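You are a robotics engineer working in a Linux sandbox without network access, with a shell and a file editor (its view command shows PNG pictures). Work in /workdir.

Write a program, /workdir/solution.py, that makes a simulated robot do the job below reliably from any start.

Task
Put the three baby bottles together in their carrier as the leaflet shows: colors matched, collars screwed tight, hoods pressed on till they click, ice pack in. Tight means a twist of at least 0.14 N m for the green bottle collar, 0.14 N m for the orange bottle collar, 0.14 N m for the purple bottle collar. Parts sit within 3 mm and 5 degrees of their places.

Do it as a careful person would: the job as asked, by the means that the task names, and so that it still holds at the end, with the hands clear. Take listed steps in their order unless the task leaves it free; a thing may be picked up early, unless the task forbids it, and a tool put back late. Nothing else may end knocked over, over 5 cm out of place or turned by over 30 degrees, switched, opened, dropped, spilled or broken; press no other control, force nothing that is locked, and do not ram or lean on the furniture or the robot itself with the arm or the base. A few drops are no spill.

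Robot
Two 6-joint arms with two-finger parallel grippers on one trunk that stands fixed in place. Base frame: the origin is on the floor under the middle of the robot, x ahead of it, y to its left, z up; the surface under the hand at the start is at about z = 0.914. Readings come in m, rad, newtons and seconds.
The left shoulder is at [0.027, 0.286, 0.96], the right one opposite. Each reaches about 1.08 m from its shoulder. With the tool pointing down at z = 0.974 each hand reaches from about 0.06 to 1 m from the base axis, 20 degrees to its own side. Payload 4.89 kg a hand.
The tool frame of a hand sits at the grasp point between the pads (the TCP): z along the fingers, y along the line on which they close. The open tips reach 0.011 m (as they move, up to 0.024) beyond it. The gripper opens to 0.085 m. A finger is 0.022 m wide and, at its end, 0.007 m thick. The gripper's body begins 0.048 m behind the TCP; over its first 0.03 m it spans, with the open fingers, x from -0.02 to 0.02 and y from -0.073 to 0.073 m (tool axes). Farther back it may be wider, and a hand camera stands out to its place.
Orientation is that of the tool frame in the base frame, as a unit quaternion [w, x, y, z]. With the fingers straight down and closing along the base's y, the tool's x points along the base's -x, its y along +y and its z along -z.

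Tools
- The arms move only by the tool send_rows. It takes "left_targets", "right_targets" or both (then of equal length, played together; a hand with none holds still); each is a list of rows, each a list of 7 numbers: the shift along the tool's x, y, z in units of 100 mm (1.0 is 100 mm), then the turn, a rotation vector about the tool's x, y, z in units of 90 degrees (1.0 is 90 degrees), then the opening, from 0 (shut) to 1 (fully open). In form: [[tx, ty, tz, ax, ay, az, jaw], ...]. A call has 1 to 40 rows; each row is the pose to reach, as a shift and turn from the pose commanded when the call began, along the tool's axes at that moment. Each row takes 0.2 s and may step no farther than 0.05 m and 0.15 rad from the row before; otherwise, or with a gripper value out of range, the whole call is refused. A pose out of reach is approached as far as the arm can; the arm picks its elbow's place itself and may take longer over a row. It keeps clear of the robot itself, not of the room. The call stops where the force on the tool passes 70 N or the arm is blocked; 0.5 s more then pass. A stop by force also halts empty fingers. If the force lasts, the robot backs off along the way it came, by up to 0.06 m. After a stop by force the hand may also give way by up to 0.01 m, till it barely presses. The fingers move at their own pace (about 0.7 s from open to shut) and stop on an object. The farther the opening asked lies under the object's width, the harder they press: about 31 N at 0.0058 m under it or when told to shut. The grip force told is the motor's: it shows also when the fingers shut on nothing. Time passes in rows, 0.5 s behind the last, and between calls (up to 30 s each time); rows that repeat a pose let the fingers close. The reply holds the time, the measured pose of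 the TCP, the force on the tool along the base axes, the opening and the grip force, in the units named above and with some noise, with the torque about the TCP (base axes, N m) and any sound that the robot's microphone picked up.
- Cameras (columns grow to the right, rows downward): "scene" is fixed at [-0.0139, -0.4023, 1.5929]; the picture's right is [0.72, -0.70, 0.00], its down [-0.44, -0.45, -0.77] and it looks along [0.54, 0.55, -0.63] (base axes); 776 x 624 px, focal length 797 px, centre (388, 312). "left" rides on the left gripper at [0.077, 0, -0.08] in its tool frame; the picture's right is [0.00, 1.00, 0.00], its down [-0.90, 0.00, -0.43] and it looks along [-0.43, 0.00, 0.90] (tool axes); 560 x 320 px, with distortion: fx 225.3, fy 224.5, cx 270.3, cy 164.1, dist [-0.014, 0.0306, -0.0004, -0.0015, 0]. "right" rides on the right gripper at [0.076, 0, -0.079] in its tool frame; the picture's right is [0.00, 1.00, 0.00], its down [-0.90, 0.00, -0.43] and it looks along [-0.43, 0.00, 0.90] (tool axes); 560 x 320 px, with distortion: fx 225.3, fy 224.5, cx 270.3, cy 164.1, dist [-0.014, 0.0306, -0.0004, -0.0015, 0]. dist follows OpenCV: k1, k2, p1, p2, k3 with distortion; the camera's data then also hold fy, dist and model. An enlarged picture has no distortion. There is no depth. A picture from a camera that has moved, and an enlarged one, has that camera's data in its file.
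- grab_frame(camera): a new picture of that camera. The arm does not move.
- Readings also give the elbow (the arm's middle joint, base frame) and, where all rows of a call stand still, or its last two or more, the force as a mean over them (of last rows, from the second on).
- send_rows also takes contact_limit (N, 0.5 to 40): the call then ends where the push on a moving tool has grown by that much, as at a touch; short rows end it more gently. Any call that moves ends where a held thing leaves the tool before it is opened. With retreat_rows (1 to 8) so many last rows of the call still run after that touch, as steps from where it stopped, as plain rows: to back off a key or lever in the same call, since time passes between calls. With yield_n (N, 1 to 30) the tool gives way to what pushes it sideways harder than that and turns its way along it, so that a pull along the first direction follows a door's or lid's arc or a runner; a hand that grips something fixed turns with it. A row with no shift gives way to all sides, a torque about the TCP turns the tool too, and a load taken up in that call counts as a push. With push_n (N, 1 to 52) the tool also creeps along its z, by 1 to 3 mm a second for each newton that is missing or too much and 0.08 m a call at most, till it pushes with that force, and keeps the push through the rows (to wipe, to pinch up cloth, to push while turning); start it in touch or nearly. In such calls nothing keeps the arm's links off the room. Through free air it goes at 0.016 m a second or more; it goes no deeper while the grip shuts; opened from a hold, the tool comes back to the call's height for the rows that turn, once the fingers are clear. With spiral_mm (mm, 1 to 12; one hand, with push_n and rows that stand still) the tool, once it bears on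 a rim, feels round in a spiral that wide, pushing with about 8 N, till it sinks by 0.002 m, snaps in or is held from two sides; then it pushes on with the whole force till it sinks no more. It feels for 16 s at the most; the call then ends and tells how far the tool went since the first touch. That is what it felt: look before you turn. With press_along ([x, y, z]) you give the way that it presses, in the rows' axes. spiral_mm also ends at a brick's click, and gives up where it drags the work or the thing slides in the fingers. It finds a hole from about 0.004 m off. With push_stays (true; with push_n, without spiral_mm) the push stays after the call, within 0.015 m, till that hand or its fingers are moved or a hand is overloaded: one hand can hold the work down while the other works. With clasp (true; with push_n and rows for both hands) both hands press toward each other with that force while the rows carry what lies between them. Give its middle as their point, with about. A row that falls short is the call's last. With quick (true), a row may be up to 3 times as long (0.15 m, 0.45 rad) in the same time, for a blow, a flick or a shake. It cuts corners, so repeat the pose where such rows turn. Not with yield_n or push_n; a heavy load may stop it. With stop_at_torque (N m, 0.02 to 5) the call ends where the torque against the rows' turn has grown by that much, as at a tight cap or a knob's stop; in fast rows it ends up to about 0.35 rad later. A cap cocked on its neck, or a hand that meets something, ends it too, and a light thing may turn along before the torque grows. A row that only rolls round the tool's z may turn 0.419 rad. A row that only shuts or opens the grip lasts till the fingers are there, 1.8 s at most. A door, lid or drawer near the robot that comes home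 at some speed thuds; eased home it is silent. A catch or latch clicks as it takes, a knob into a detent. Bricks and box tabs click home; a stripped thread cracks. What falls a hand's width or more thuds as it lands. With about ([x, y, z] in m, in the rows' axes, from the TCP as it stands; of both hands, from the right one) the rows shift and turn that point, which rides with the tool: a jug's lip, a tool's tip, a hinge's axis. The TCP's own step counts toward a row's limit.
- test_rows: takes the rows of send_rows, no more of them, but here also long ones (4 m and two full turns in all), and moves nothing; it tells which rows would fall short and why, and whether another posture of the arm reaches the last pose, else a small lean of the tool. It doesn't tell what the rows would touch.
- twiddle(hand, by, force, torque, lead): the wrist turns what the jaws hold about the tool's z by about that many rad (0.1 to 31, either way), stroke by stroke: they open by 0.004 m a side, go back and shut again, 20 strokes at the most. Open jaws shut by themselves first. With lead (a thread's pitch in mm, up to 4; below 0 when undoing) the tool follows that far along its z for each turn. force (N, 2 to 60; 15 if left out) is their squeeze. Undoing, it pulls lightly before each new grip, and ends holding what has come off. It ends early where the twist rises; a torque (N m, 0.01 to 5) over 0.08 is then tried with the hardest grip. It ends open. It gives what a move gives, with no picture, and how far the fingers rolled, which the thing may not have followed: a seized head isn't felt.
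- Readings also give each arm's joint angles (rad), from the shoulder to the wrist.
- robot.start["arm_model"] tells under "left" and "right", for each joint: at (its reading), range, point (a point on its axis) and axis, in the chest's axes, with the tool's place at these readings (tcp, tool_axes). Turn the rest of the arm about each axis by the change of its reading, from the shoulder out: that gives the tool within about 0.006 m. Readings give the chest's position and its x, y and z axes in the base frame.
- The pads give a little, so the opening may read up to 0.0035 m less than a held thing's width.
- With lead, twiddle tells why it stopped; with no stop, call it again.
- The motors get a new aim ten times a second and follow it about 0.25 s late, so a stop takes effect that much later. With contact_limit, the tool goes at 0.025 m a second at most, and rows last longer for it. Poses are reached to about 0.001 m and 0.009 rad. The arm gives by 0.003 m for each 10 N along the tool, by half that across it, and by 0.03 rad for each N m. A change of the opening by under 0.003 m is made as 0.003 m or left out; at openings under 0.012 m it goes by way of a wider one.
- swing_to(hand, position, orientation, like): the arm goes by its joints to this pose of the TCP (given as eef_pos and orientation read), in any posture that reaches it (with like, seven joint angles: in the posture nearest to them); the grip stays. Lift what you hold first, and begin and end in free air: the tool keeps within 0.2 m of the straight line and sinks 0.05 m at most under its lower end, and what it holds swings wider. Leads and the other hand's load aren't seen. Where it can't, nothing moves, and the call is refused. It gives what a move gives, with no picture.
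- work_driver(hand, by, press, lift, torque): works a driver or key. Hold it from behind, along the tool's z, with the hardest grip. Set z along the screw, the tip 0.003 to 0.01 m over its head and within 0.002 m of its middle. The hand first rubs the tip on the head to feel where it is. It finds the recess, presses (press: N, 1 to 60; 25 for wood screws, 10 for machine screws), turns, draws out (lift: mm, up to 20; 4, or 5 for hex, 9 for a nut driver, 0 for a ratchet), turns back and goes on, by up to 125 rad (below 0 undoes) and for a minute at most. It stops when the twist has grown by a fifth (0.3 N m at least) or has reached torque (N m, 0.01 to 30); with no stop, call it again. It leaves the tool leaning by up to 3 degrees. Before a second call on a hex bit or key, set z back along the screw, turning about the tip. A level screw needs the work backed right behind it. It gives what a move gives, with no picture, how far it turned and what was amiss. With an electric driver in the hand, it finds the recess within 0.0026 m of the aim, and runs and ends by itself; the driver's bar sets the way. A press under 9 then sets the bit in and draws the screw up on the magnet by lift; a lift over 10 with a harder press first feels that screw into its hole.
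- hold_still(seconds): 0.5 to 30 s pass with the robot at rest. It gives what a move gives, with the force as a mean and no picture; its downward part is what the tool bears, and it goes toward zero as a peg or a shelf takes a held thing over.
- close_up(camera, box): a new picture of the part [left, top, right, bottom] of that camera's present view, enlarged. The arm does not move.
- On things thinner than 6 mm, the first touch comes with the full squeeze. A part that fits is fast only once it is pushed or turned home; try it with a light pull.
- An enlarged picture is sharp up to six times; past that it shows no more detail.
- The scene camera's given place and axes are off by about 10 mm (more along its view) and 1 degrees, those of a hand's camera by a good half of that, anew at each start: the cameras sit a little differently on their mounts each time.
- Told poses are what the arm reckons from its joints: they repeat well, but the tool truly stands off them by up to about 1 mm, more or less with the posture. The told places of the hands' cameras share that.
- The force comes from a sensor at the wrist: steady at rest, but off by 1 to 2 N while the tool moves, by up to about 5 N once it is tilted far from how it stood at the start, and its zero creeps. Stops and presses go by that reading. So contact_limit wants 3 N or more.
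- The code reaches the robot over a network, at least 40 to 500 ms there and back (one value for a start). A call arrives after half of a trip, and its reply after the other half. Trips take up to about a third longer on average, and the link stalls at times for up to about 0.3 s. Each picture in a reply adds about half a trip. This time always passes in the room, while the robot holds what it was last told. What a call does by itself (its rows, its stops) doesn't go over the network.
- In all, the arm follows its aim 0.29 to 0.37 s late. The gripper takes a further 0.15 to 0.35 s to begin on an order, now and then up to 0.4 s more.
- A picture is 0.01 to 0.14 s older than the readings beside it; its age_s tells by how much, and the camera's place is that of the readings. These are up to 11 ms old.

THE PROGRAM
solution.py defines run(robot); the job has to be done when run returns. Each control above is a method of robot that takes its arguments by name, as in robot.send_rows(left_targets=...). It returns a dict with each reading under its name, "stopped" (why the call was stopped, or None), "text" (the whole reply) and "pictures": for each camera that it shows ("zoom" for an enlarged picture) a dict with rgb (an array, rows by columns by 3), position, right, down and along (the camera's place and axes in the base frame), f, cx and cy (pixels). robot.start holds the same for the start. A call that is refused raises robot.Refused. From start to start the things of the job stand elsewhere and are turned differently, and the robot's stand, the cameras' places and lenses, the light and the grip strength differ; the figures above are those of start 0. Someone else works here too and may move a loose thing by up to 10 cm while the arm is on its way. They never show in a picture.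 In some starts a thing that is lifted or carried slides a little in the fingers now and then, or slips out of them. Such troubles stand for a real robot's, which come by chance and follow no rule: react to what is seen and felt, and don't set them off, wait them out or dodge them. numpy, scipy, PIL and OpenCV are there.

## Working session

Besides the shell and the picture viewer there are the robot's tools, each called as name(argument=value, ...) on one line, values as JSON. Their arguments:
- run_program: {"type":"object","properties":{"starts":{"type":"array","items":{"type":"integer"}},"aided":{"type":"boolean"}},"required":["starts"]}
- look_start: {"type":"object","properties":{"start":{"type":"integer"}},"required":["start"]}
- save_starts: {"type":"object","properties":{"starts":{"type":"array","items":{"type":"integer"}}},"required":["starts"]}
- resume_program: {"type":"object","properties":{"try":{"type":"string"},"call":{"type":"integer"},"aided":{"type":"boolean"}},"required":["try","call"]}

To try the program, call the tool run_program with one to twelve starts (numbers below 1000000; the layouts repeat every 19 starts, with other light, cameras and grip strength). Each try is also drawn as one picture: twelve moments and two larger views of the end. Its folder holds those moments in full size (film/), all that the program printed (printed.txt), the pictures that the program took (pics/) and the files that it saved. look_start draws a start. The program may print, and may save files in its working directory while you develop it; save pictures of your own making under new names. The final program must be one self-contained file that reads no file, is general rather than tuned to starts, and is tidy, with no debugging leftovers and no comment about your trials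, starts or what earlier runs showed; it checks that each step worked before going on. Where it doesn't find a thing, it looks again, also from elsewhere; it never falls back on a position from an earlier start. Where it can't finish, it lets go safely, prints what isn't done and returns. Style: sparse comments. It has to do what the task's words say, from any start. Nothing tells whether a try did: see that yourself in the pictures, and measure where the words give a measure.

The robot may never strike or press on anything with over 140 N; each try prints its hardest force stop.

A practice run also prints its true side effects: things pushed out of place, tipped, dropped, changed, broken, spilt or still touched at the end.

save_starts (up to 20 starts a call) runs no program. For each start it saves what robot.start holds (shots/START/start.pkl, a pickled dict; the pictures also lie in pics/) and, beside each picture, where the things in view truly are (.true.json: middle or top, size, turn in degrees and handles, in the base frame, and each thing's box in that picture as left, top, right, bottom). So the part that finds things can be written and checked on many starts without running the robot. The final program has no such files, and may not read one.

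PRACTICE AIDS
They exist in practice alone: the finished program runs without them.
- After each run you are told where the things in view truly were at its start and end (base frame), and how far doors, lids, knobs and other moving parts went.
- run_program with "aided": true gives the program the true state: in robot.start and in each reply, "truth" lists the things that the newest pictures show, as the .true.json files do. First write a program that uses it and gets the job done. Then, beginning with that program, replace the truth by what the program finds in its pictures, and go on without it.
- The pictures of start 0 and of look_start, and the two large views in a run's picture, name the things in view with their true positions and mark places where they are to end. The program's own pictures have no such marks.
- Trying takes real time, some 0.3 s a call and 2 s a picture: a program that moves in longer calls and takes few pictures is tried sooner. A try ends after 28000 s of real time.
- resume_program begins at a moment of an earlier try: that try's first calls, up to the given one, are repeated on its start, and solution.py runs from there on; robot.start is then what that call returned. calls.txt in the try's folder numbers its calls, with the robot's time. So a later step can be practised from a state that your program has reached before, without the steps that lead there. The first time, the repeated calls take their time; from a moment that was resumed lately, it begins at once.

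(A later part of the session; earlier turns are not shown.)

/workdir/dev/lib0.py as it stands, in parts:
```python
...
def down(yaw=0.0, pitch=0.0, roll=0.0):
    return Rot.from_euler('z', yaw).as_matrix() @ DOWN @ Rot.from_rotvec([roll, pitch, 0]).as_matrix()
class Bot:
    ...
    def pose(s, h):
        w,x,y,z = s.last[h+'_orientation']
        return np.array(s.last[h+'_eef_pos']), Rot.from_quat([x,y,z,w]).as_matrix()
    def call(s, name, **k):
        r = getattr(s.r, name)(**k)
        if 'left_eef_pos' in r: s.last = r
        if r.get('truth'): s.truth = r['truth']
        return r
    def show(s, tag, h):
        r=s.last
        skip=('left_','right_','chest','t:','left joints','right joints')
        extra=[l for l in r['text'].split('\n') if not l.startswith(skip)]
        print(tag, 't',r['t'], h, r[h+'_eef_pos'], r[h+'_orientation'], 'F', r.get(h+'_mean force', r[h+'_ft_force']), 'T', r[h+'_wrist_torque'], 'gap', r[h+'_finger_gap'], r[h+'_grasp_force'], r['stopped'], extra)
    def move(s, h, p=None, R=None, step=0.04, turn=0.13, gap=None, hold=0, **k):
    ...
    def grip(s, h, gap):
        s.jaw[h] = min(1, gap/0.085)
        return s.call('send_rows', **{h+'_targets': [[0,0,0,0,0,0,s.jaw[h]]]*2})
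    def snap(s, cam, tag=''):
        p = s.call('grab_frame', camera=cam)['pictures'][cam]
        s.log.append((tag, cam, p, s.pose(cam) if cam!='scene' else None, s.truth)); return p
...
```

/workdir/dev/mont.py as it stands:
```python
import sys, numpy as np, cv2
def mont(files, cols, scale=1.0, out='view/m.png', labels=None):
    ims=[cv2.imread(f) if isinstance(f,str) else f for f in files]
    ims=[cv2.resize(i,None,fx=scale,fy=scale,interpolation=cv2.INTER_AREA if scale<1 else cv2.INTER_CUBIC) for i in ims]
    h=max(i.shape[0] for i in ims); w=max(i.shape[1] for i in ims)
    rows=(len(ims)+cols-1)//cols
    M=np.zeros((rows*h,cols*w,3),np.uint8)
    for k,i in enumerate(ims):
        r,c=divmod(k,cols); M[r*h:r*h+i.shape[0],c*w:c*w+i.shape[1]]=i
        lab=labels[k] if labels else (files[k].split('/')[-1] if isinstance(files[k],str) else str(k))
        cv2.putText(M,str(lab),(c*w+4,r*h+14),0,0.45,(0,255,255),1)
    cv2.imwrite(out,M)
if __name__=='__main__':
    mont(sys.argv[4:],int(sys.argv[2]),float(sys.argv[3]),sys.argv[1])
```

```bash
cd /workdir; grep -v "^at\|^up\|^over" runs/005_start8/printed.txt | sed 's/stopped in row.*//' | cut -c1-200; python3 - <<'E'
import pickle,sys,glob; sys.path.insert(0,'dev')
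from mont import mont
L=pickle.load(open('runs/005_start8/log.pkl','rb'))
idx=[0,1,2,5,10,11,12,20,21,22,30,31]
print([(i,L[i][0]) for i in idx],len(L))
mont([L[i][2]['rgb'][:,:,::-1] for i in idx],3,1,'view/a.png',[L[i][0] for i in idx])
E
```

```text
grip bottle t 9.0 left [0.5559, 0.3947, 0.9946] [0.0, 0.0, 1.0, 0.001] F [0.07, -0.15, 0.31] T [0.05, 0.0, 0.0] gap 0.0508 23.2 None []
down bottle t 19.9 left [0.4677, 0.2284, 1.0005] [0.002, -0.112, 0.994, 0.0] F [1.0, 0.1, 0.4] T [-0.06, 0.01, 0.0] gap 0.0508 23.9 
open t 21.6 left [0.4677, 0.2283, 1.0006] [-0.001, -0.111, 0.994, 0.004] F [0.24, 0.13, 0.14] T [-0.02, 0.02, 0.0] gap 0.064 0.1 None []
grip bottle t 30.8 left [0.6389, 0.3255, 0.9951] [-0.003, 0.0, 1.0, 0.003] F [0.07, -0.14, 1.5] T [0.02, -0.02, 0.0] gap 0.0512 23.9 None []
down bottle t 41.5 left [0.486, 0.1529, 1.0012] [0.0, -0.116, 0.993, 0.0] F [0.7, 0.1, 0.3] T [-0.03, 0.09, 0.01] gap 0.0512 23.4 
open t 43.2 left [0.4851, 0.1523, 1.0012] [0.0, -0.116, 0.993, 0.0] F [0.77, 0.42, 0.61] T [-0.09, 0.06, 0.0] gap 0.0645 0.0 None []
grip bottle t 52.9 left [0.3908, 0.3932, 0.9952] [-0.002, -0.001, 1.0, -0.001] F [0.6, 0.14, 0.55] T [0.02, 0.04, 0.01] gap 0.0515 23.5 None []
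down bottle t 64.4 left [0.5022, 0.0766, 1.0014] [-0.001, -0.113, 0.994, 0.003] F [0.9, -0.6, 1.8] T [0.05, 0.05, 0.01] gap 0.0512 24.0 
open t 66.0 left [0.5022, 0.0765, 1.0014] [0.0, -0.113, 0.994, 0.003] F [0.5, -0.53, 1.08] T [0.07, 0.02, 0.0] gap 0.0645 0.1 None []
[('green travel bottle', [0.468, 0.228, 0.975], -94.0, 0, [0.92, 1.03]), ('orange travel bottle', [0.485, 0.151, 0.975], -67.0, 0, [0.92, 1.03]), ('purple travel bottle', [0.502, 0.077, 0.975], -55.0,
grip vent t 76.3 left [0.4937, 0.5402, 1.0406] [-0.002, -0.002, 1.0, 0.004] F [-0.24, 0.59, 0.52] T [-0.1, -0.05, 0.0] gap 0.0152 24.3 None []
down vent t 86.2 left [0.4679, 0.2288, 1.0577] [-0.001, -0.113, 0.994, -0.001] F [0.2, -0.2, 1.0] T [0.04, 0.02, 0.0] gap 0.0152 23.6 
open t 87.8 left [0.4679, 0.2288, 1.0577] [-0.002, -0.113, 0.994, -0.001] F [0.21, -0.09, -0.11] T [-0.07, 0.02, 0.01] gap 0.04 0.0 None []
grip vent t 96.7 left [0.5482, 0.5448, 1.04] [0.0, 0.001, 1.0, -0.001] F [0.39, 0.5, -0.04] T [-0.07, 0.0, 0.0] gap 0.0152 23.9 None []
down vent t 107.0 left [0.4858, 0.1521, 1.0572] [-0.001, -0.114, 0.993, -0.001] F [0.7, 0.1, 1.4] T [-0.02, 0.04, 0.02] gap 0.0152 23.9 
open t 109.3 left [0.4853, 0.1526, 1.0572] [-0.001, -0.114, 0.993, -0.001] F [-0.12, 0.03, -0.03] T [-0.05, -0.11, 0.02] gap 0.04 0.0 None []
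grip vent t 119.3 left [0.6027, 0.5487, 1.0403] [0.0, -0.001, 1.0, -0.001] F [0.12, 0.25, 0.8] T [-0.05, -0.01, 0.01] gap 0.0152 23.8 None []
down vent t 130.5 left [0.5028, 0.076, 1.0573] [-0.001, -0.113, 0.994, -0.002] F [-0.2, -0.5, 1.9] T [0.08, -0.06, 0.01] gap 0.0152 23.6 
open t 132.1 left [0.5027, 0.0759, 1.0573] [-0.001, -0.113, 0.994, -0.002] F [-0.22, -0.37, 0.93] T [0.02, -0.04, 0.02] gap 0.04 0.2 None []
[('vent tube', [0.467, 0.228, 0.994], -72.0, 0, [0.945, 1.044]), ('vent tube', [0.485, 0.152, 0.994], -72.0, 0, [0.945, 1.044]), ('vent tube', [0.502, 0.076, 0.994], -72.0, 0, [0.945, 1.044])]
grip nipple t 145.1 right [0.3469, 0.0578, 0.942] [0.0, 0.0, 1.0, 0.0] F [-0.38, 0.43, 0.73] T [-0.1, -0.04, 0.02] gap 0.0245 23.8 None []
down nipple t 155.1 right [0.4688, 0.2282, 1.0596] [-0.001, -0.11, 0.994, 0.003] F [-0.5, 0.6, 1.7] T [-0.08, -0.07, -0.01] gap 0.0245 24.0 
open t 156.9 right [0.4687, 0.2281, 1.0596] [-0.002, -0.11, 0.994, 0.002] F [-0.6, 0.39, 0.84] T [-0.06, -0.08, -0.01] gap 0.0505 0.1 None []
grip nipple t 165.7 right [0.529, -0.019, 0.9423] [0.0, -0.001, 1.0, -0.003] F [-0.16, 1.28, 0.72] T [-0.2, 0.0, 0.01] gap 0.0245 23.6 None []
down nipple t 175.2 right [0.4857, 0.1524, 1.06] [-0.002, -0.114, 0.993, -0.001] F [0.0, 0.5, 1.1] T [-0.06, -0.04, 0.01] gap 0.0245 23.9 
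open t 177.1 right [0.4857, 0.1524, 1.06] [-0.002, -0.114, 0.993, 0.0] F [-0.46, 0.53, 0.54] T [-0.09, -0.06, 0.01] gap 0.0505 0.0 None []
grip nipple t 185.6 right [0.5966, -0.0199, 0.9415] [-0.001, -0.003, 1.0, -0.001] F [-0.43, 0.6, 0.47] T [-0.09, -0.04, 0.0] gap 0.0245 23.9 None []
down nipple t 195.0 right [0.5033, 0.0765, 1.0594] [0.0, -0.116, 0.993, 0.001] F [-0.6, 1.5, 0.5] T [-0.22, -0.08, 0.02] gap 0.0245 24.1 
open t 196.8 right [0.5033, 0.0765, 1.0594] [0.0, -0.116, 0.993, 0.001] F [-0.72, 1.24, 0.33] T [-0.19, -0.11, 0.01] gap 0.0495 0.0 None []
[('bottle nipple', [0.468, 0.228, 1.052], -58.0, 0, [1.032, 1.073]), ('bottle nipple', [0.486, 0.152, 1.052], -91.0, 0, [1.032, 1.073]), ('bottle nipple', [0.504, 0.077, 1.052], -87.0, 0, [1.032, 1.07
grip collar t 206.4 right [0.5292, -0.1177, 0.9365] [-0.001, 0.0, 1.0, 0.002] F [0.12, 1.0, 0.57] T [-0.15, 0.04, 0.01] gap 0.0435 23.8 None []
down collar t 216.8 right [0.5029, 0.0758, 1.048] [-0.003, -0.113, 0.994, 0.0] F [-0.8, 0.2, 1.4] T [-0.01, -0.08, 0.02] gap 0.0435 23.7 
[('bottle carrier', [0.501, 0.156, 0.932], -77.0, 0, [0.914, 0.95]), ('green travel bottle', [0.468, 0.228, 0.975], -94.0, 0, [0.92, 1.03]), ('vent tube', [0.467, 0.228, 0.994], -72.0, 0, [0.945, 1.04
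[(0, 'held bottle'), (1, 'over bottle'), (2, 'after bottle'), (5, 'after bottle'), (10, 'held vent'), (11, 'over vent'), (12, 'after vent'), (20, 'held nipple'), (21, 'over nipple'), (22, 'after nipple'), (30, 'held collar'), (31, 'over collar')] 33
```

View /workdir/view/a.png

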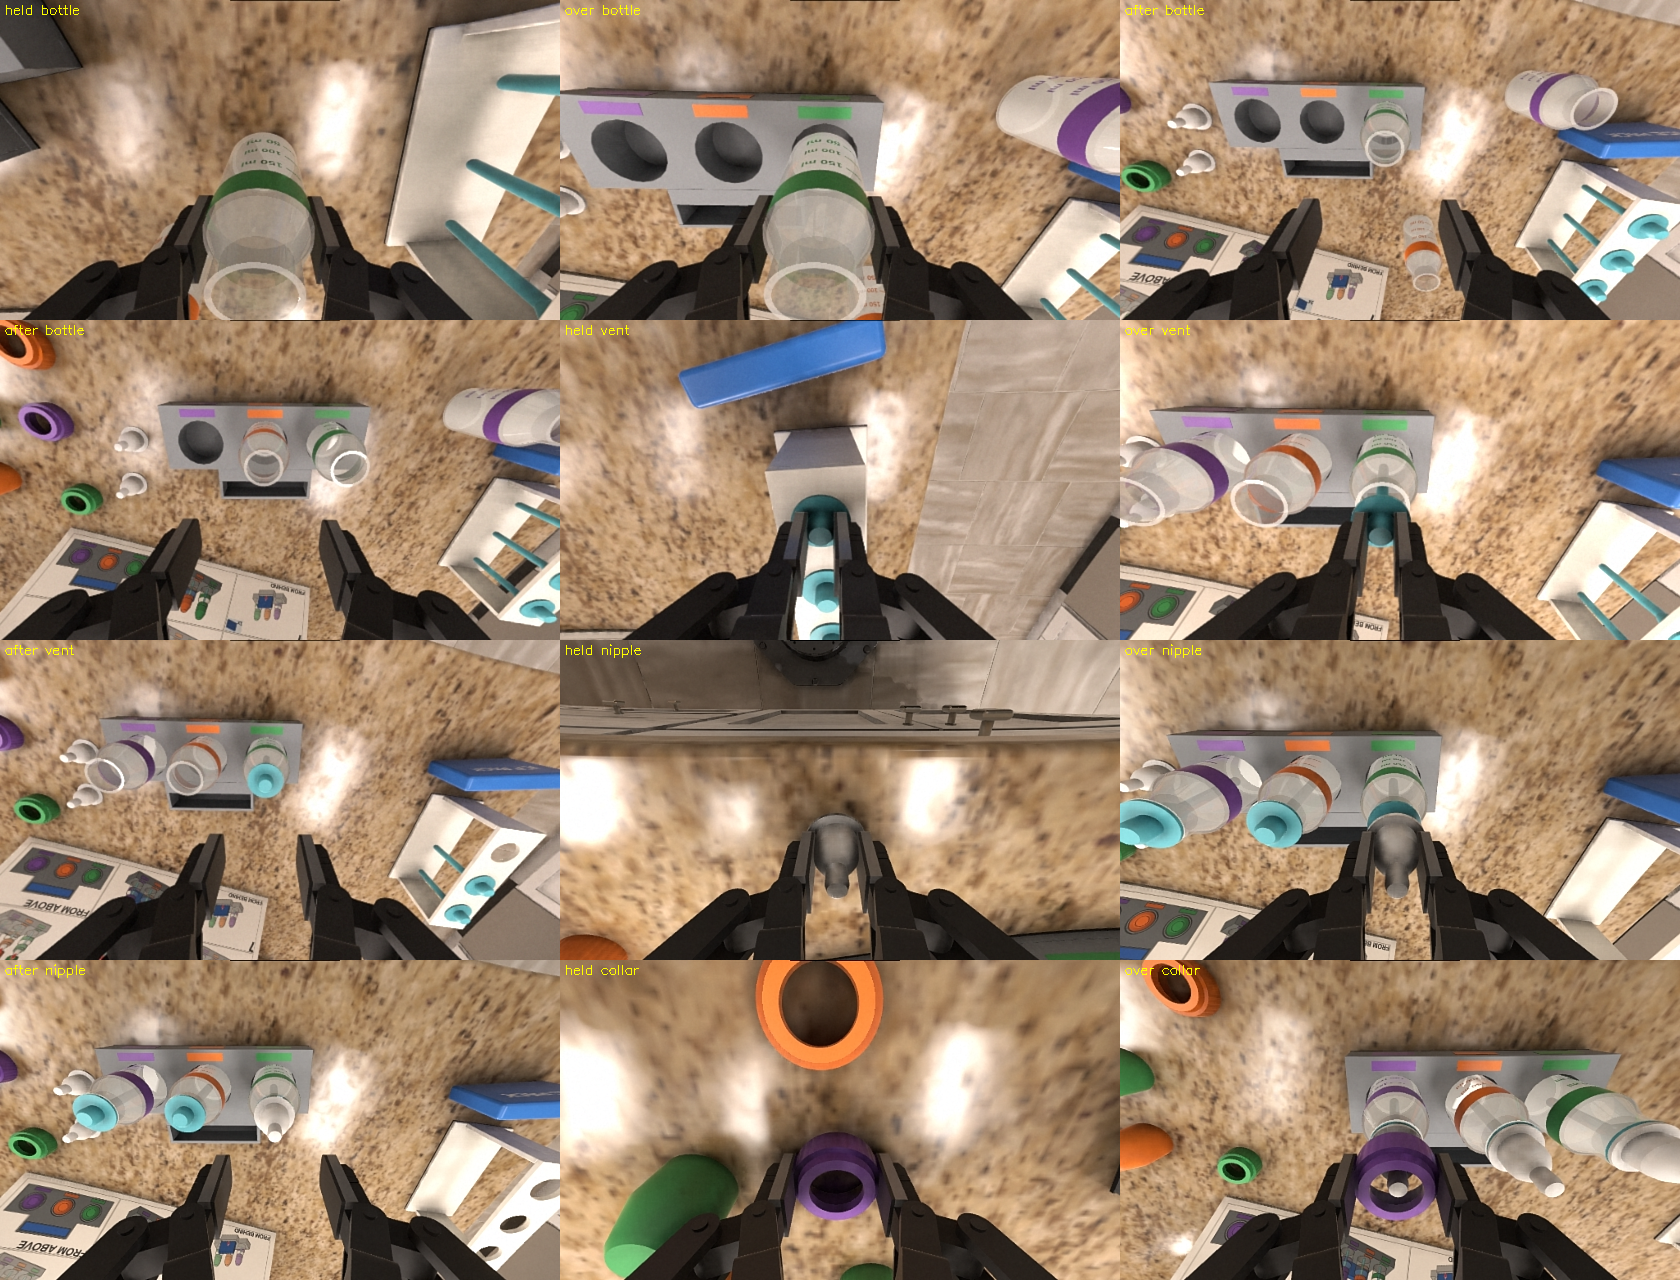

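View /workdir/runs/005_start8/film.png

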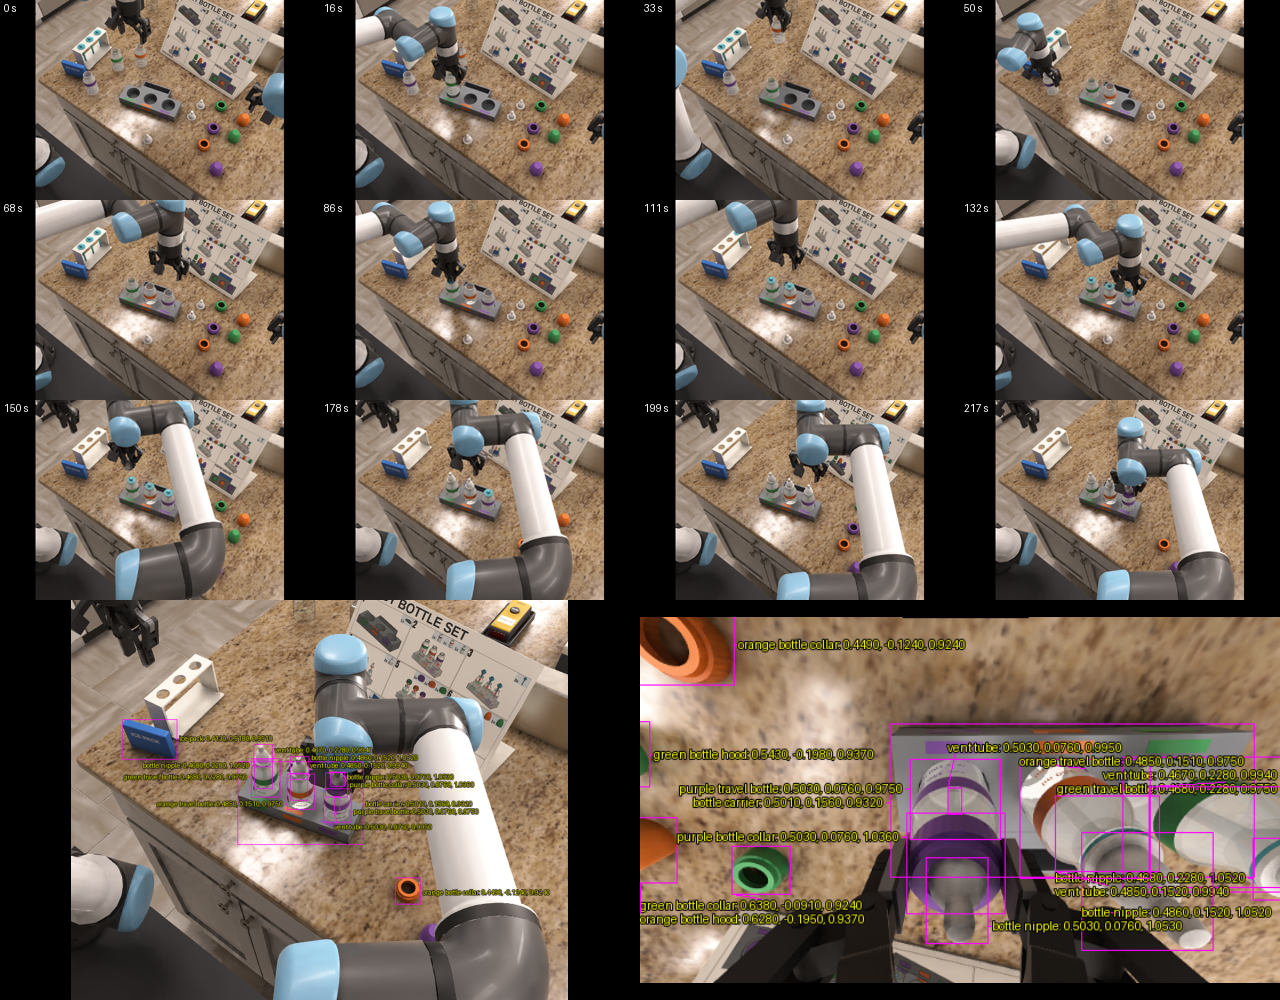

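```bash
cd /workdir; cat > dev/e3.py <<'E'
def run(robot):
    b=Bot(robot); rad=np.radians; b.last=b.call('hold_still',seconds=0.5); b.jaw['right']=0
    def tr(): 
        b.snap('right'); print('   ',[(t['name'][:8]+t['name'][-3:],t['centre'],t['yaw'],t['tilt'],t['foot_top_z'][0]) for t in b.truth if abs(t['centre'][1]-0.076)<0.01 or 'carrier' in t['name']])
    tr(); b.show('start','right')
    def turn(a,n,**k):
        r=b.call('send_rows',right_targets=[[0,0,0,0,0,a*i/n/(np.pi/2),0] for i in list(range(1,n+1))+[n]],**k); b.show(f'turn {a} {k}','right'); tr()
    turn(-0.8,6,push_n=3)
    turn(0.8,6,push_n=3)
    turn(0.8,6,push_n=3)
    r=b.call('twiddle',hand='right',by=3,force=15,torque=0.1,lead=3); b.show('tw','right'); print(r['text']); tr()
    b.grip('right',0)
    turn(0.8,6,push_n=15)
    turn(0.8,6,push_n=30)
E
cat dev/lib0.py dev/e3.py > solution.py; tail -3 runs/005_start8/calls.txt
```

```text
141 214.1 s grab_frame
142 216.8 s send_rows
143 217.0 s grab_frame
```

resume_program(try="005_start8", call=142, aided=true)

```text
start 8: the program ran to its end; ended at 250 s after 15 calls; force stops 0; side effects: tb collar purple is still touched; picture: runs/006_start8/film.png
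truly, at the start (base frame, m): bottle carrier middle [0.501, 0.156, 0.932], turned -77.0 degrees; green travel bottle middle [0.556, 0.395, 0.969], turned -108.0 degrees; vent tube middle [0.494, 0.54, 0.977], turned -85.0 degrees; bottle nipple middle [0.346, 0.058, 0.934], turned -71.0 degrees; orange travel bottle middle [0.639, 0.325, 0.969], turned -80.0 degrees; vent tube middle [0.548, 0.544, 0.977], turned -85.0 degrees; bottle nipple middle [0.529, -0.019, 0.934], turned -104.0 degrees; purple travel bottle middle [0.391, 0.393, 0.969], turned -68.0 degrees; vent tube middle [0.603, 0.549, 0.977], turned -85.0 degrees; bottle nipple middle [0.597, -0.02, 0.934], turned -100.0 degrees; ice pack middle [0.413, 0.518, 0.951], turned -75.0 degrees; green bottle collar middle [0.638, -0.091, 0.924], turned -60.0 degrees; green bottle hood middle [0.543, -0.198, 0.937], turned -110.0 degrees; orange bottle collar middle [0.449, -0.124, 0.924], turned -116.0 degrees; orange bottle hood middle [0.628, -0.195, 0.937], turned -70.0 degrees; purple bottle collar middle [0.529, -0.118, 0.924], turned -76.0 degrees
truly, at the end (base frame, m): bottle carrier middle [0.501, 0.156, 0.932], turned -77.0 degrees; green travel bottle middle [0.468, 0.228, 0.975], turned -94.0 degrees; vent tube middle [0.467, 0.228, 0.994], turned -72.0 degrees; bottle nipple middle [0.468, 0.228, 1.052], turned -58.0 degrees; orange travel bottle middle [0.485, 0.151, 0.975], turned -67.0 degrees; vent tube middle [0.486, 0.152, 0.994], turned -72.0 degrees; bottle nipple middle [0.486, 0.152, 1.052], turned -91.0 degrees; purple travel bottle middle [0.503, 0.076, 0.975], turned -112.0 degrees; vent tube middle [0.504, 0.075, 0.994], turned -130.0 degrees; bottle nipple middle [0.504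, 0.075, 1.052], turned -134.0 degrees; ice pack middle [0.413, 0.518, 0.951], turned -75.0 degrees; green bottle collar middle [0.638, -0.091, 0.924], turned -60.0 degrees; green bottle hood middle [0.543, -0.198, 0.937], turned -110.0 degrees; orange bottle collar middle [0.449, -0.124, 0.924], turned -116.0 degrees; orange bottle hood middle [0.628, -0.195, 0.937], turned -70.0 degrees; purple bottle collar middle [0.503, 0.075, 1.034], turned 25.0 degrees
, 0.076, 0.995], -42.0, 0, 0.945), ('bottle nple', [0.501, 0.076, 1.053], -46.0, 0, 1.032), ('purple blar', [0.502, 0.076, 1.035], -109.0, 0, 1.025)]
tw t 242.9 right [0.5018, 0.0753, 1.0467] [-0.002, 0.676, 0.737, -0.001] F [-0.22, 0.9, 0.84] T [-0.11, -0.05, 0.01] gap 0.0648 0.0 None ['fingers rolled: 3.002', 'strokes: 2']
t: 242.9
left_eef_pos: [0.3997, 0.4193, 1.2514]
left_orientation: [-0.003, -0.002, 1.0, 0.002]
left_ft_force: [0.5, 0.2, 0.8]
left_mean force: [0.67, 0.14, 0.37]
left_wrist_torque: [-0.04, 0.07, -0.01]
left_finger_gap: 0.04
left_grasp_force: 0.1
left_joint angles: [-0.4, -0.37, 0.0, 1.581, 1.21, 1.576, -0.396]
left_elbow: [-0.079, 0.354, 1.3559]
right_eef_pos: [0.5018, 0.0753, 1.0467]
right_orientation: [-0.002, 0.676, 0.737, -0.001]
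right_ft_force: [-0.3, 0.8, 0.7]
right_mean force: [-0.22, 0.9, 0.84]
right_wrist_torque: [-0.11, -0.05, 0.01]
right_finger_gap: 0.0648
right_grasp_force: 0.0
right_joint angles: [0.637, 0.396, 0.0, 1.337, 1.73, 1.566, 2.121]
right_elbow: [0.1871, -0.317, 1.3519]
chest position: [0.0001, 0.0001, 0.9601]
chest axes: [[1.0, 0.0, 0.0], [0.0, 1.0, 0.0], [0.0, 0.0, 1.0]]
fingers rolled: 3.002
strokes: 2
    [('bottle cier', [0.501, 0.156, 0.932], -77.0, 0, 0.914), ('purple ttle', [0.501, 0.076, 0.975], -110.0, 0, 0.92), ('vent tubube', [0.5, 0.076, 0.994], -127.0, 0, 0.945), ('bottle nple', [0.5, 0.076, 1.052], -131.0, 0, 1.032), ('purple blar', [0.501, 0.076, 1.034], 79.0, 0, 1.024)]
turn 0.8 {'push_n': 15} t 247.8 right [0.5016, 0.0756, 1.0463] [-0.001, 0.908, 0.418, 0.0] F [-2.4, 1.3, 15.3] T [-0.11, 0.0, 0.04] gap 0.0435 23.9 None []
    [('bottle cier', [0.501, 0.156, 0.932], -77.0, 0, 0.914), ('purple ttle', [0.502, 0.076, 0.975], -112.0, 0, 0.92), ('vent tubube', [0.503, 0.076, 0.994], -129.0, 0, 0.945), ('bottle nple', [0.503, 0.076, 1.052], -134.0, 0, 1.032), ('purple blar', [0.502, 0.076, 1.034], 33.0, 0, 1.023)]
turn 0.8 {'push_n': 30} t 249.4 right [0.5026, 0.0749, 1.0458] [-0.005, 0.936, 0.352, -0.001] F [-4.5, 0.8, 25.0] T [-0.05, 0.05, 0.02] gap 0.0435 24.0 None ['right hand out of reach, approached as far as the arm can: row 2 (row 2: joint 6 at its end (1 is at the shoulder); short by 0.0 m and 0.105 rad)']
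    [('bottle cier', [0.501, 0.156, 0.932], -77.0, 0, 0.914), ('purple ttle', [0.502, 0.076, 0.975], -112.0, 1, 0.919), ('vent tubube', [0.503, 0.075, 0.994], -130.0, 1, 0.945), ('bottle nple', [0.504, 0.075, 1.052], -134.0, 1, 1.032), ('purple blar', [0.503, 0.075, 1.034], 25.0, 1, 1.023)]
```

```bash
cd /workdir; grep "^turn\|^  \|^start\|^tw" runs/006_start8/printed.txt | cut -c1-330
```

```text
    [('bottle cier', [0.501, 0.156, 0.932], -77.0, 0, 0.914), ('purple ttle', [0.503, 0.076, 0.975], -54.0, 0, 0.92), ('vent tubube', [0.503, 0.076, 0.995], -71.0, 0, 0.945), ('bottle nple', [0.503, 0.076, 1.053], -75.0, 0, 1.032), ('purple blar', [0.503, 0.076, 1.036], -63.0, 0, 1.025)]
start t 218.0 right [0.5031, 0.0757, 1.0479] [-0.002, -0.113, 0.994, 0.0] F [-0.77, 0.22, 1.36] T [0.0, -0.07, 0.02] gap 0.0435 23.8 None []
turn -0.8 {'push_n': 3} t 220.6 right [0.5022, 0.076, 1.0478] [-0.001, -0.493, 0.87, 0.0] F [-0.4, 0.6, 1.1] T [-0.07, -0.06, 0.01] gap 0.0435 23.6 None []
    [('bottle cier', [0.501, 0.156, 0.932], -77.0, 0, 0.914), ('purple ttle', [0.502, 0.076, 0.975], -11.0, 0, 0.92), ('vent tubube', [0.502, 0.076, 0.994], -27.0, 0, 0.945), ('bottle nple', [0.502, 0.076, 1.052], -32.0, 0, 1.032), ('purple blar', [0.502, 0.076, 1.036], -17.0, 0, 1.025)]
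turn 0.8 {'push_n': 3} t 223.1 right [0.5018, 0.0762, 1.0474] [-0.001, -0.116, 0.993, 0.0] F [-1.0, -0.1, 2.9] T [0.05, -0.1, 0.02] gap 0.0435 24.0 None []
    [('bottle cier', [0.501, 0.156, 0.932], -77.0, 0, 0.914), ('purple ttle', [0.502, 0.076, 0.975], -13.0, 0, 0.92), ('vent tubube', [0.502, 0.076, 0.994], -29.0, 0, 0.945), ('bottle nple', [0.501, 0.076, 1.052], -34.0, 0, 1.032), ('purple blar', [0.502, 0.076, 1.035], -63.0, 0, 1.025)]
turn 0.8 {'push_n': 3} t 225.6 right [0.5018, 0.0759, 1.0473] [-0.002, 0.283, 0.959, 0.0] F [-0.2, 0.3, 2.6] T [0.0, 0.04, 0.01] gap 0.0435 23.3 None []
    [('bottle cier', [0.501, 0.156, 0.932], -77.0, 0, 0.914), ('purple ttle', [0.502, 0.075, 0.975], -25.0, 0, 0.92), ('vent tubube', [0.502, 0.076, 0.995], -42.0, 0, 0.945), ('bottle nple', [0.501, 0.076, 1.053], -46.0, 0, 1.032), ('purple blar', [0.502, 0.076, 1.035], -109.0, 0, 1.025)]
tw t 242.9 right [0.5018, 0.0753, 1.0467] [-0.002, 0.676, 0.737, -0.001] F [-0.22, 0.9, 0.84] T [-0.11, -0.05, 0.01] gap 0.0648 0.0 None ['fingers rolled: 3.002', 'strokes: 2']
    [('bottle cier', [0.501, 0.156, 0.932], -77.0, 0, 0.914), ('purple ttle', [0.501, 0.076, 0.975], -110.0, 0, 0.92), ('vent tubube', [0.5, 0.076, 0.994], -127.0, 0, 0.945), ('bottle nple', [0.5, 0.076, 1.052], -131.0, 0, 1.032), ('purple blar', [0.501, 0.076, 1.034], 79.0, 0, 1.024)]
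turn 0.8 {'push_n': 15} t 247.8 right [0.5016, 0.0756, 1.0463] [-0.001, 0.908, 0.418, 0.0] F [-2.4, 1.3, 15.3] T [-0.11, 0.0, 0.04] gap 0.0435 23.9 None []
    [('bottle cier', [0.501, 0.156, 0.932], -77.0, 0, 0.914), ('purple ttle', [0.502, 0.076, 0.975], -112.0, 0, 0.92), ('vent tubube', [0.503, 0.076, 0.994], -129.0, 0, 0.945), ('bottle nple', [0.503, 0.076, 1.052], -134.0, 0, 1.032), ('purple blar', [0.502, 0.076, 1.034], 33.0, 0, 1.023)]
turn 0.8 {'push_n': 30} t 249.4 right [0.5026, 0.0749, 1.0458] [-0.005, 0.936, 0.352, -0.001] F [-4.5, 0.8, 25.0] T [-0.05, 0.05, 0.02] gap 0.0435 24.0 None ['right hand out of reach, approached as far as the arm can: row 2 (row 2: joint 6 at its end (1 is at the shoulder); short by 0.0 m and 0.105 rad)']
    [('bottle cier', [0.501, 0.156, 0.932], -77.0, 0, 0.914), ('purple ttle', [0.502, 0.076, 0.975], -112.0, 1, 0.919), ('vent tubube', [0.503, 0.075, 0.994], -130.0, 1, 0.945), ('bottle nple', [0.504, 0.075, 1.052], -134.0, 1, 1.032), ('purple blar', [0.503, 0.075, 1.034], 25.0, 1, 1.023)]
```

```bash
cd /workdir; cat > dev/e4.py <<'E'
def run(robot):
    b=Bot(robot); rad=np.radians; b.last=b.call('hold_still',seconds=0.5); b.jaw['right']=0
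    def tr(): 
        b.snap('right'); print('   ',[(t['name'][:8]+t['name'][-3:],t['centre'],t['yaw'],t['tilt']) for t in b.truth if (abs(t['centre'][1]-0.076)<0.01 and 'purple' in t['name']) or 'carrier' in t['name']])
    p0=b.pose('right')[0]
    def turn(a,n,**k):
        r=b.call('send_rows',right_targets=[[0,0,0,0,0,a*i/n/(np.pi/2),0] for i in list(range(1,n+1))+[n]],**k); b.show(f'turn {a} {k}','right'); tr()
    def back():
        b.call('send_rows',right_targets=[[0,0,0,0,0,0,0]]*6,push_n=1); b.show('eased','right')
        b.grip('right',0.056); b.show('open','right')
        b.move('right',[p0[0],p0[1],b.pose('right')[0][2]],down(rad(100))); b.show('back','right')
        b.grip('right',0); b.show('shut','right'); tr()
    back()
    for k in range(2):
        b.call('send_rows',right_targets=[[0,0,0,0,0,0,0]]*6,push_n=25); b.show('pushed','right')
        for i in range(6): turn(0.5,5,push_n=25)
        if k==0: back()
E
cat dev/lib0.py dev/e4.py > solution.py; tail -4 runs/006_start8/calls.txt
```

```text
154 247.8 s send_rows
155 248.0 s grab_frame
156 249.4 s send_rows
157 249.6 s grab_frame
```

resume_program(try="005_start8", call=142, aided=true)

```text
start 8: the program ran to its end; ended at 272 s after 37 calls; force stops 0; side effects: tb collar purple is still touched; picture: runs/007_start8/film.png
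truly, at the start (base frame, m): bottle carrier middle [0.501, 0.156, 0.932], turned -77.0 degrees; green travel bottle middle [0.556, 0.395, 0.969], turned -108.0 degrees; vent tube middle [0.494, 0.54, 0.977], turned -85.0 degrees; bottle nipple middle [0.346, 0.058, 0.934], turned -71.0 degrees; orange travel bottle middle [0.639, 0.325, 0.969], turned -80.0 degrees; vent tube middle [0.548, 0.544, 0.977], turned -85.0 degrees; bottle nipple middle [0.529, -0.019, 0.934], turned -104.0 degrees; purple travel bottle middle [0.391, 0.393, 0.969], turned -68.0 degrees; vent tube middle [0.603, 0.549, 0.977], turned -85.0 degrees; bottle nipple middle [0.597, -0.02, 0.934], turned -100.0 degrees; ice pack middle [0.413, 0.518, 0.951], turned -75.0 degrees; green bottle collar middle [0.638, -0.091, 0.924], turned -60.0 degrees; green bottle hood middle [0.543, -0.198, 0.937], turned -110.0 degrees; orange bottle collar middle [0.449, -0.124, 0.924], turned -116.0 degrees; orange bottle hood middle [0.628, -0.195, 0.937], turned -70.0 degrees; purple bottle collar middle [0.529, -0.118, 0.924], turned -76.0 degrees
truly, at the end (base frame, m): bottle carrier middle [0.501, 0.156, 0.932], turned -77.0 degrees; green travel bottle middle [0.468, 0.228, 0.975], turned -94.0 degrees; vent tube middle [0.467, 0.228, 0.994], turned -72.0 degrees; bottle nipple middle [0.468, 0.228, 1.052], turned -58.0 degrees; orange travel bottle middle [0.485, 0.151, 0.975], turned -67.0 degrees; vent tube middle [0.486, 0.152, 0.994], turned -72.0 degrees; bottle nipple middle [0.486, 0.152, 1.052], turned -91.0 degrees; purple travel bottle middle [0.503, 0.077, 0.975], turned -61.0 degrees; vent tube middle [0.503, 0.077, 0.994], turned -77.0 degrees; bottle nipple middle [0.503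, 0.077, 1.052], turned -82.0 degrees; ice pack middle [0.413, 0.518, 0.951], turned -75.0 degrees; green bottle collar middle [0.638, -0.091, 0.924], turned -60.0 degrees; green bottle hood middle [0.543, -0.198, 0.937], turned -110.0 degrees; orange bottle collar middle [0.449, -0.124, 0.924], turned -116.0 degrees; orange bottle hood middle [0.628, -0.195, 0.937], turned -70.0 degrees; purple bottle collar middle [0.503, 0.077, 1.033], turned -47.0 degrees
truly, parts that move: serving drawer slides from 0 (shut) to 430 (open) mm: 0 at the start, 0 to 0 on the way, 0 at the end
.33] T [-0.24, -0.04, -0.01] gap 0.056 0.1 None []
back t 253.2 right [0.5025, 0.076, 1.0459] [0.001, 0.766, -0.642, -0.001] F [-0.2, 1.2, 0.6] T [-0.16, -0.04, 0.01] gap 0.056 0.1 None []
shut t 255.5 right [0.5024, 0.076, 1.046] [0.0, 0.766, -0.642, 0.0] F [-0.26, 0.91, 0.62] T [-0.12, -0.05, 0.02] gap 0.0447 24.0 None []
    [('bottle cier', [0.501, 0.156, 0.932], -77.0, 0), ('purple ttle', [0.502, 0.076, 0.975], -57.0, 0), ('purple blar', [0.502, 0.076, 1.034], 125.0, 0)]
pushed t 257.9 right [0.503, 0.0764, 1.0455] [-0.003, 0.767, -0.642, -0.001] F [-1.97, 0.17, 19.94] T [-0.16, 0.11, 0.01] gap 0.0447 24.0 None []
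turn 0.5 {'push_n': 25} t 259.9 right [0.5029, 0.0767, 1.0452] [0.004, -0.585, 0.811, 0.0] F [-0.8, -0.7, 24.0] T [-0.04, 0.0, 0.02] gap 0.0447 23.5 None []
    [('bottle cier', [0.501, 0.156, 0.932], -77.0, 0), ('purple ttle', [0.503, 0.077, 0.975], -58.0, 0), ('purple blar', [0.503, 0.077, 1.034], 96.0, 0)]
turn 0.5 {'push_n': 25} t 262.3 right [0.5029, 0.0763, 1.0449] [0.005, -0.365, 0.931, 0.001] F [-1.5, 0.5, 24.0] T [-0.18, -0.07, 0.05] gap 0.0447 24.4 None []
    [('bottle cier', [0.501, 0.156, 0.932], -77.0, 0), ('purple ttle', [0.503, 0.077, 0.975], -58.0, 0), ('purple blar', [0.503, 0.077, 1.034], 67.0, 0)]
turn 0.5 {'push_n': 25} t 264.6 right [0.5029, 0.0763, 1.0446] [0.006, -0.124, 0.992, 0.002] F [-1.0, 1.0, 24.5] T [-0.21, -0.01, 0.01] gap 0.0447 23.7 None []
    [('bottle cier', [0.501, 0.156, 0.932], -77.0, 0), ('purple ttle', [0.503, 0.077, 0.975], -59.0, 0), ('purple blar', [0.503, 0.076, 1.033], 39.0, 0)]
turn 0.5 {'push_n': 25} t 267.0 right [0.5029, 0.0762, 1.0442] [0.005, 0.126, 0.992, 0.003] F [-0.9, 0.2, 25.9] T [-0.26, -0.08, 0.02] gap 0.0447 23.9 None []
    [('bottle cier', [0.501, 0.156, 0.932], -77.0, 0), ('purple ttle', [0.503, 0.076, 0.975], -60.0, 0), ('purple blar', [0.503, 0.076, 1.033], 10.0, 0)]
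turn 0.5 {'push_n': 25} t 269.4 right [0.5028, 0.0765, 1.044] [0.004, 0.37, 0.929, 0.002] F [0.1, 0.7, 24.3] T [-0.17, 0.12, 0.03] gap 0.0447 24.4 None []
    [('bottle cier', [0.501, 0.156, 0.932], -77.0, 0), ('purple ttle', [0.503, 0.076, 0.975], -60.0, 0), ('purple blar', [0.503, 0.076, 1.033], -19.0, 0)]
turn 0.5 {'push_n': 25} t 271.7 right [0.503, 0.0766, 1.0437] [0.001, 0.586, 0.81, 0.003] F [-0.7, 1.0, 24.8] T [-0.2, -0.07, 0.04] gap 0.0447 24.0 None []
    [('bottle cier', [0.501, 0.156, 0.932], -77.0, 0), ('purple ttle', [0.503, 0.077, 0.975], -61.0, 0), ('purple blar', [0.503, 0.077, 1.033], -47.0, 0)]
```

```bash
cd /workdir; cut -c1-230 runs/007_start8/printed.txt
```

```text
eased t 220.1 right [0.5032, 0.0757, 1.0479] [-0.002, -0.113, 0.994, 0.0] F [-0.74, 0.23, 1.26] T [-0.03, -0.08, 0.01] gap 0.0435 23.4 None []
open t 221.7 right [0.5032, 0.0757, 1.0479] [-0.002, -0.113, 0.994, 0.0] F [-0.59, 0.25, 1.04] T [-0.07, -0.04, 0.01] gap 0.056 0.1 None []
back t 224.9 right [0.5028, 0.0762, 1.048] [0.002, 0.769, -0.64, 0.002] F [-0.5, 1.3, 0.2] T [-0.2, -0.07, -0.02] gap 0.056 0.0 None []
shut t 227.4 right [0.5028, 0.0762, 1.0481] [0.002, 0.768, -0.64, 0.002] F [-0.24, 1.46, 0.4] T [-0.21, -0.03, 0.0] gap 0.0435 23.7 None []
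    [('bottle cier', [0.501, 0.156, 0.932], -77.0, 0), ('purple ttle', [0.503, 0.075, 0.975], -54.0, 0), ('purple blar', [0.503, 0.075, 1.036], -63.0, 0)]
pushed t 229.8 right [0.5027, 0.0767, 1.0477] [0.0, 0.768, -0.64, 0.002] F [-1.17, 0.41, 20.24] T [-0.34, 0.2, -0.01] gap 0.0435 23.7 None []
turn 0.5 {'push_n': 25} t 231.9 right [0.5027, 0.0767, 1.0474] [0.003, -0.585, 0.811, -0.001] F [0.8, 0.5, 23.1] T [-0.13, 0.15, 0.01] gap 0.0435 23.9 None []
    [('bottle cier', [0.501, 0.156, 0.932], -77.0, 0), ('purple ttle', [0.503, 0.076, 0.975], -55.0, 0), ('purple blar', [0.503, 0.076, 1.035], -92.0, 0)]
turn 0.5 {'push_n': 25} t 234.2 right [0.503, 0.0766, 1.0472] [0.003, -0.367, 0.93, -0.001] F [-1.0, 0.0, 25.6] T [-0.06, -0.13, 0.03] gap 0.0435 24.4 None []
    [('bottle cier', [0.501, 0.156, 0.932], -77.0, 0), ('purple ttle', [0.503, 0.076, 0.975], -55.0, 0), ('purple blar', [0.503, 0.076, 1.035], -121.0, 0)]
turn 0.5 {'push_n': 25} t 236.6 right [0.5031, 0.0764, 1.0469] [0.004, -0.125, 0.992, 0.0] F [-0.1, -0.1, 25.2] T [-0.1, 0.04, 0.03] gap 0.0435 23.5 None []
    [('bottle cier', [0.501, 0.156, 0.932], -77.0, 0), ('purple ttle', [0.503, 0.076, 0.975], -56.0, 0), ('purple blar', [0.503, 0.076, 1.035], -149.0, 0)]
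turn 0.5 {'push_n': 25} t 238.9 right [0.5031, 0.0761, 1.0467] [0.004, 0.123, 0.992, 0.0] F [-0.2, 0.0, 24.3] T [-0.09, 0.02, 0.03] gap 0.0435 23.8 None []
    [('bottle cier', [0.501, 0.156, 0.932], -77.0, 0), ('purple ttle', [0.503, 0.076, 0.975], -56.0, 0), ('purple blar', [0.503, 0.076, 1.035], -178.0, 0)]
turn 0.5 {'push_n': 25} t 241.2 right [0.5026, 0.076, 1.0464] [0.005, 0.366, 0.93, 0.002] F [-0.1, -0.9, 25.5] T [-0.28, 0.1, 0.0] gap 0.0435 23.6 None []
    [('bottle cier', [0.501, 0.156, 0.932], -77.0, 0), ('purple ttle', [0.503, 0.076, 0.975], -57.0, 0), ('purple blar', [0.502, 0.076, 1.034], 153.0, 0)]
turn 0.5 {'push_n': 25} t 243.5 right [0.5026, 0.076, 1.0462] [0.004, 0.584, 0.812, 0.002] F [-0.3, -0.2, 24.6] T [-0.37, 0.09, 0.0] gap 0.0435 24.4 None []
    [('bottle cier', [0.501, 0.156, 0.932], -77.0, 0), ('purple ttle', [0.503, 0.077, 0.975], -57.0, 0), ('purple blar', [0.502, 0.077, 1.034], 125.0, 0)]
eased t 245.9 right [0.5027, 0.0759, 1.0465] [0.002, 0.585, 0.811, 0.0] F [0.21, 1.55, 4.54] T [-0.16, -0.07, -0.02] gap 0.0435 23.6 None []
open t 247.5 right [0.5027, 0.0759, 1.0465] [0.002, 0.585, 0.811, 0.0] F [-0.08, 1.44, 0.33] T [-0.24, -0.04, -0.01] gap 0.056 0.1 None []
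back t 253.2 right [0.5025, 0.076, 1.0459] [0.001, 0.766, -0.642, -0.001] F [-0.2, 1.2, 0.6] T [-0.16, -0.04, 0.01] gap 0.056 0.1 None []
shut t 255.5 right [0.5024, 0.076, 1.046] [0.0, 0.766, -0.642, 0.0] F [-0.26, 0.91, 0.62] T [-0.12, -0.05, 0.02] gap 0.0447 24.0 None []
    [('bottle cier', [0.501, 0.156, 0.932], -77.0, 0), ('purple ttle', [0.502, 0.076, 0.975], -57.0, 0), ('purple blar', [0.502, 0.076, 1.034], 125.0, 0)]
pushed t 257.9 right [0.503, 0.0764, 1.0455] [-0.003, 0.767, -0.642, -0.001] F [-1.97, 0.17, 19.94] T [-0.16, 0.11, 0.01] gap 0.0447 24.0 None []
turn 0.5 {'push_n': 25} t 259.9 right [0.5029, 0.0767, 1.0452] [0.004, -0.585, 0.811, 0.0] F [-0.8, -0.7, 24.0] T [-0.04, 0.0, 0.02] gap 0.0447 23.5 None []
    [('bottle cier', [0.501, 0.156, 0.932], -77.0, 0), ('purple ttle', [0.503, 0.077, 0.975], -58.0, 0), ('purple blar', [0.503, 0.077, 1.034], 96.0, 0)]
turn 0.5 {'push_n': 25} t 262.3 right [0.5029, 0.0763, 1.0449] [0.005, -0.365, 0.931, 0.001] F [-1.5, 0.5, 24.0] T [-0.18, -0.07, 0.05] gap 0.0447 24.4 None []
    [('bottle cier', [0.501, 0.156, 0.932], -77.0, 0), ('purple ttle', [0.503, 0.077, 0.975], -58.0, 0), ('purple blar', [0.503, 0.077, 1.034], 67.0, 0)]
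turn 0.5 {'push_n': 25} t 264.6 right [0.5029, 0.0763, 1.0446] [0.006, -0.124, 0.992, 0.002] F [-1.0, 1.0, 24.5] T [-0.21, -0.01, 0.01] gap 0.0447 23.7 None []
    [('bottle cier', [0.501, 0.156, 0.932], -77.0, 0), ('purple ttle', [0.503, 0.077, 0.975], -59.0, 0), ('purple blar', [0.503, 0.076, 1.033], 39.0, 0)]
turn 0.5 {'push_n': 25} t 267.0 right [0.5029, 0.0762, 1.0442] [0.005, 0.126, 0.992, 0.003] F [-0.9, 0.2, 25.9] T [-0.26, -0.08, 0.02] gap 0.0447 23.9 None []
    [('bottle cier', [0.501, 0.156, 0.932], -77.0, 0), ('purple ttle', [0.503, 0.076, 0.975], -60.0, 0), ('purple blar', [0.503, 0.076, 1.033], 10.0, 0)]
turn 0.5 {'push_n': 25} t 269.4 right [0.5028, 0.0765, 1.044] [0.004, 0.37, 0.929, 0.002] F [0.1, 0.7, 24.3] T [-0.17, 0.12, 0.03] gap 0.0447 24.4 None []
    [('bottle cier', [0.501, 0.156, 0.932], -77.0, 0), ('purple ttle', [0.503, 0.076, 0.975], -60.0, 0), ('purple blar', [0.503, 0.076, 1.033], -19.0, 0)]
turn 0.5 {'push_n': 25} t 271.7 right [0.503, 0.0766, 1.0437] [0.001, 0.586, 0.81, 0.003] F [-0.7, 1.0, 24.8] T [-0.2, -0.07, 0.04] gap 0.0447 24.0 None []
    [('bottle cier', [0.501, 0.156, 0.932], -77.0, 0), ('purple ttle', [0.503, 0.077, 0.975], -61.0, 0), ('purple blar', [0.503, 0.077, 1.033], -47.0, 0)]
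```

```bash
cd /workdir; cat > dev/e4.py <<'E'
def run(robot):
    b=Bot(robot); rad=np.radians; b.last=b.call('hold_still',seconds=0.5); b.jaw['right']=0
    def tr(): 
        b.snap('right'); print('   ',[(t['name'][:8]+t['name'][-3:],t['centre'],t['yaw'],t['tilt']) for t in b.truth if (abs(t['centre'][1]-0.076)<0.01 and 'purple' in t['name']) or 'carrier' in t['name']])
    p0=b.pose('right')[0]
    def turn(a,n,**k):
        r=b.call('send_rows',right_targets=[[0,0,0,0,0,a*i/n/(np.pi/2),0] for i in list(range(1,n+1))+[n]],**k); b.show(f'turn {a} {k}','right'); return r
    def back():
        b.call('send_rows',right_targets=[[0,0,0,0,0,0,0]]*6,push_n=1)
        b.grip('right',0.056)
        b.move('right',[p0[0],p0[1],b.pose('right')[0][2]],down(rad(100)))
        b.grip('right',0); b.show('shut','right'); tr()
    for k in range(6):
        back()
        b.call('send_rows',right_targets=[[0,0,0,0,0,0,0]]*6,push_n=25); b.show('pushed','right')
        r=turn(3.0,30,push_n=25,stop_at_torque=0.08); tr()
        if r['stopped']: break
    for i in range(10):
        turn(0.06,2,push_n=25); 
        print('  mean T',np.mean([b.call('hold_still',seconds=0.5)['right_wrist_torque'] for _ in range(3)],0).round(3)); tr()
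E
cat dev/lib0.py dev/e4.py > solution.py
```

```text
(no output)
```

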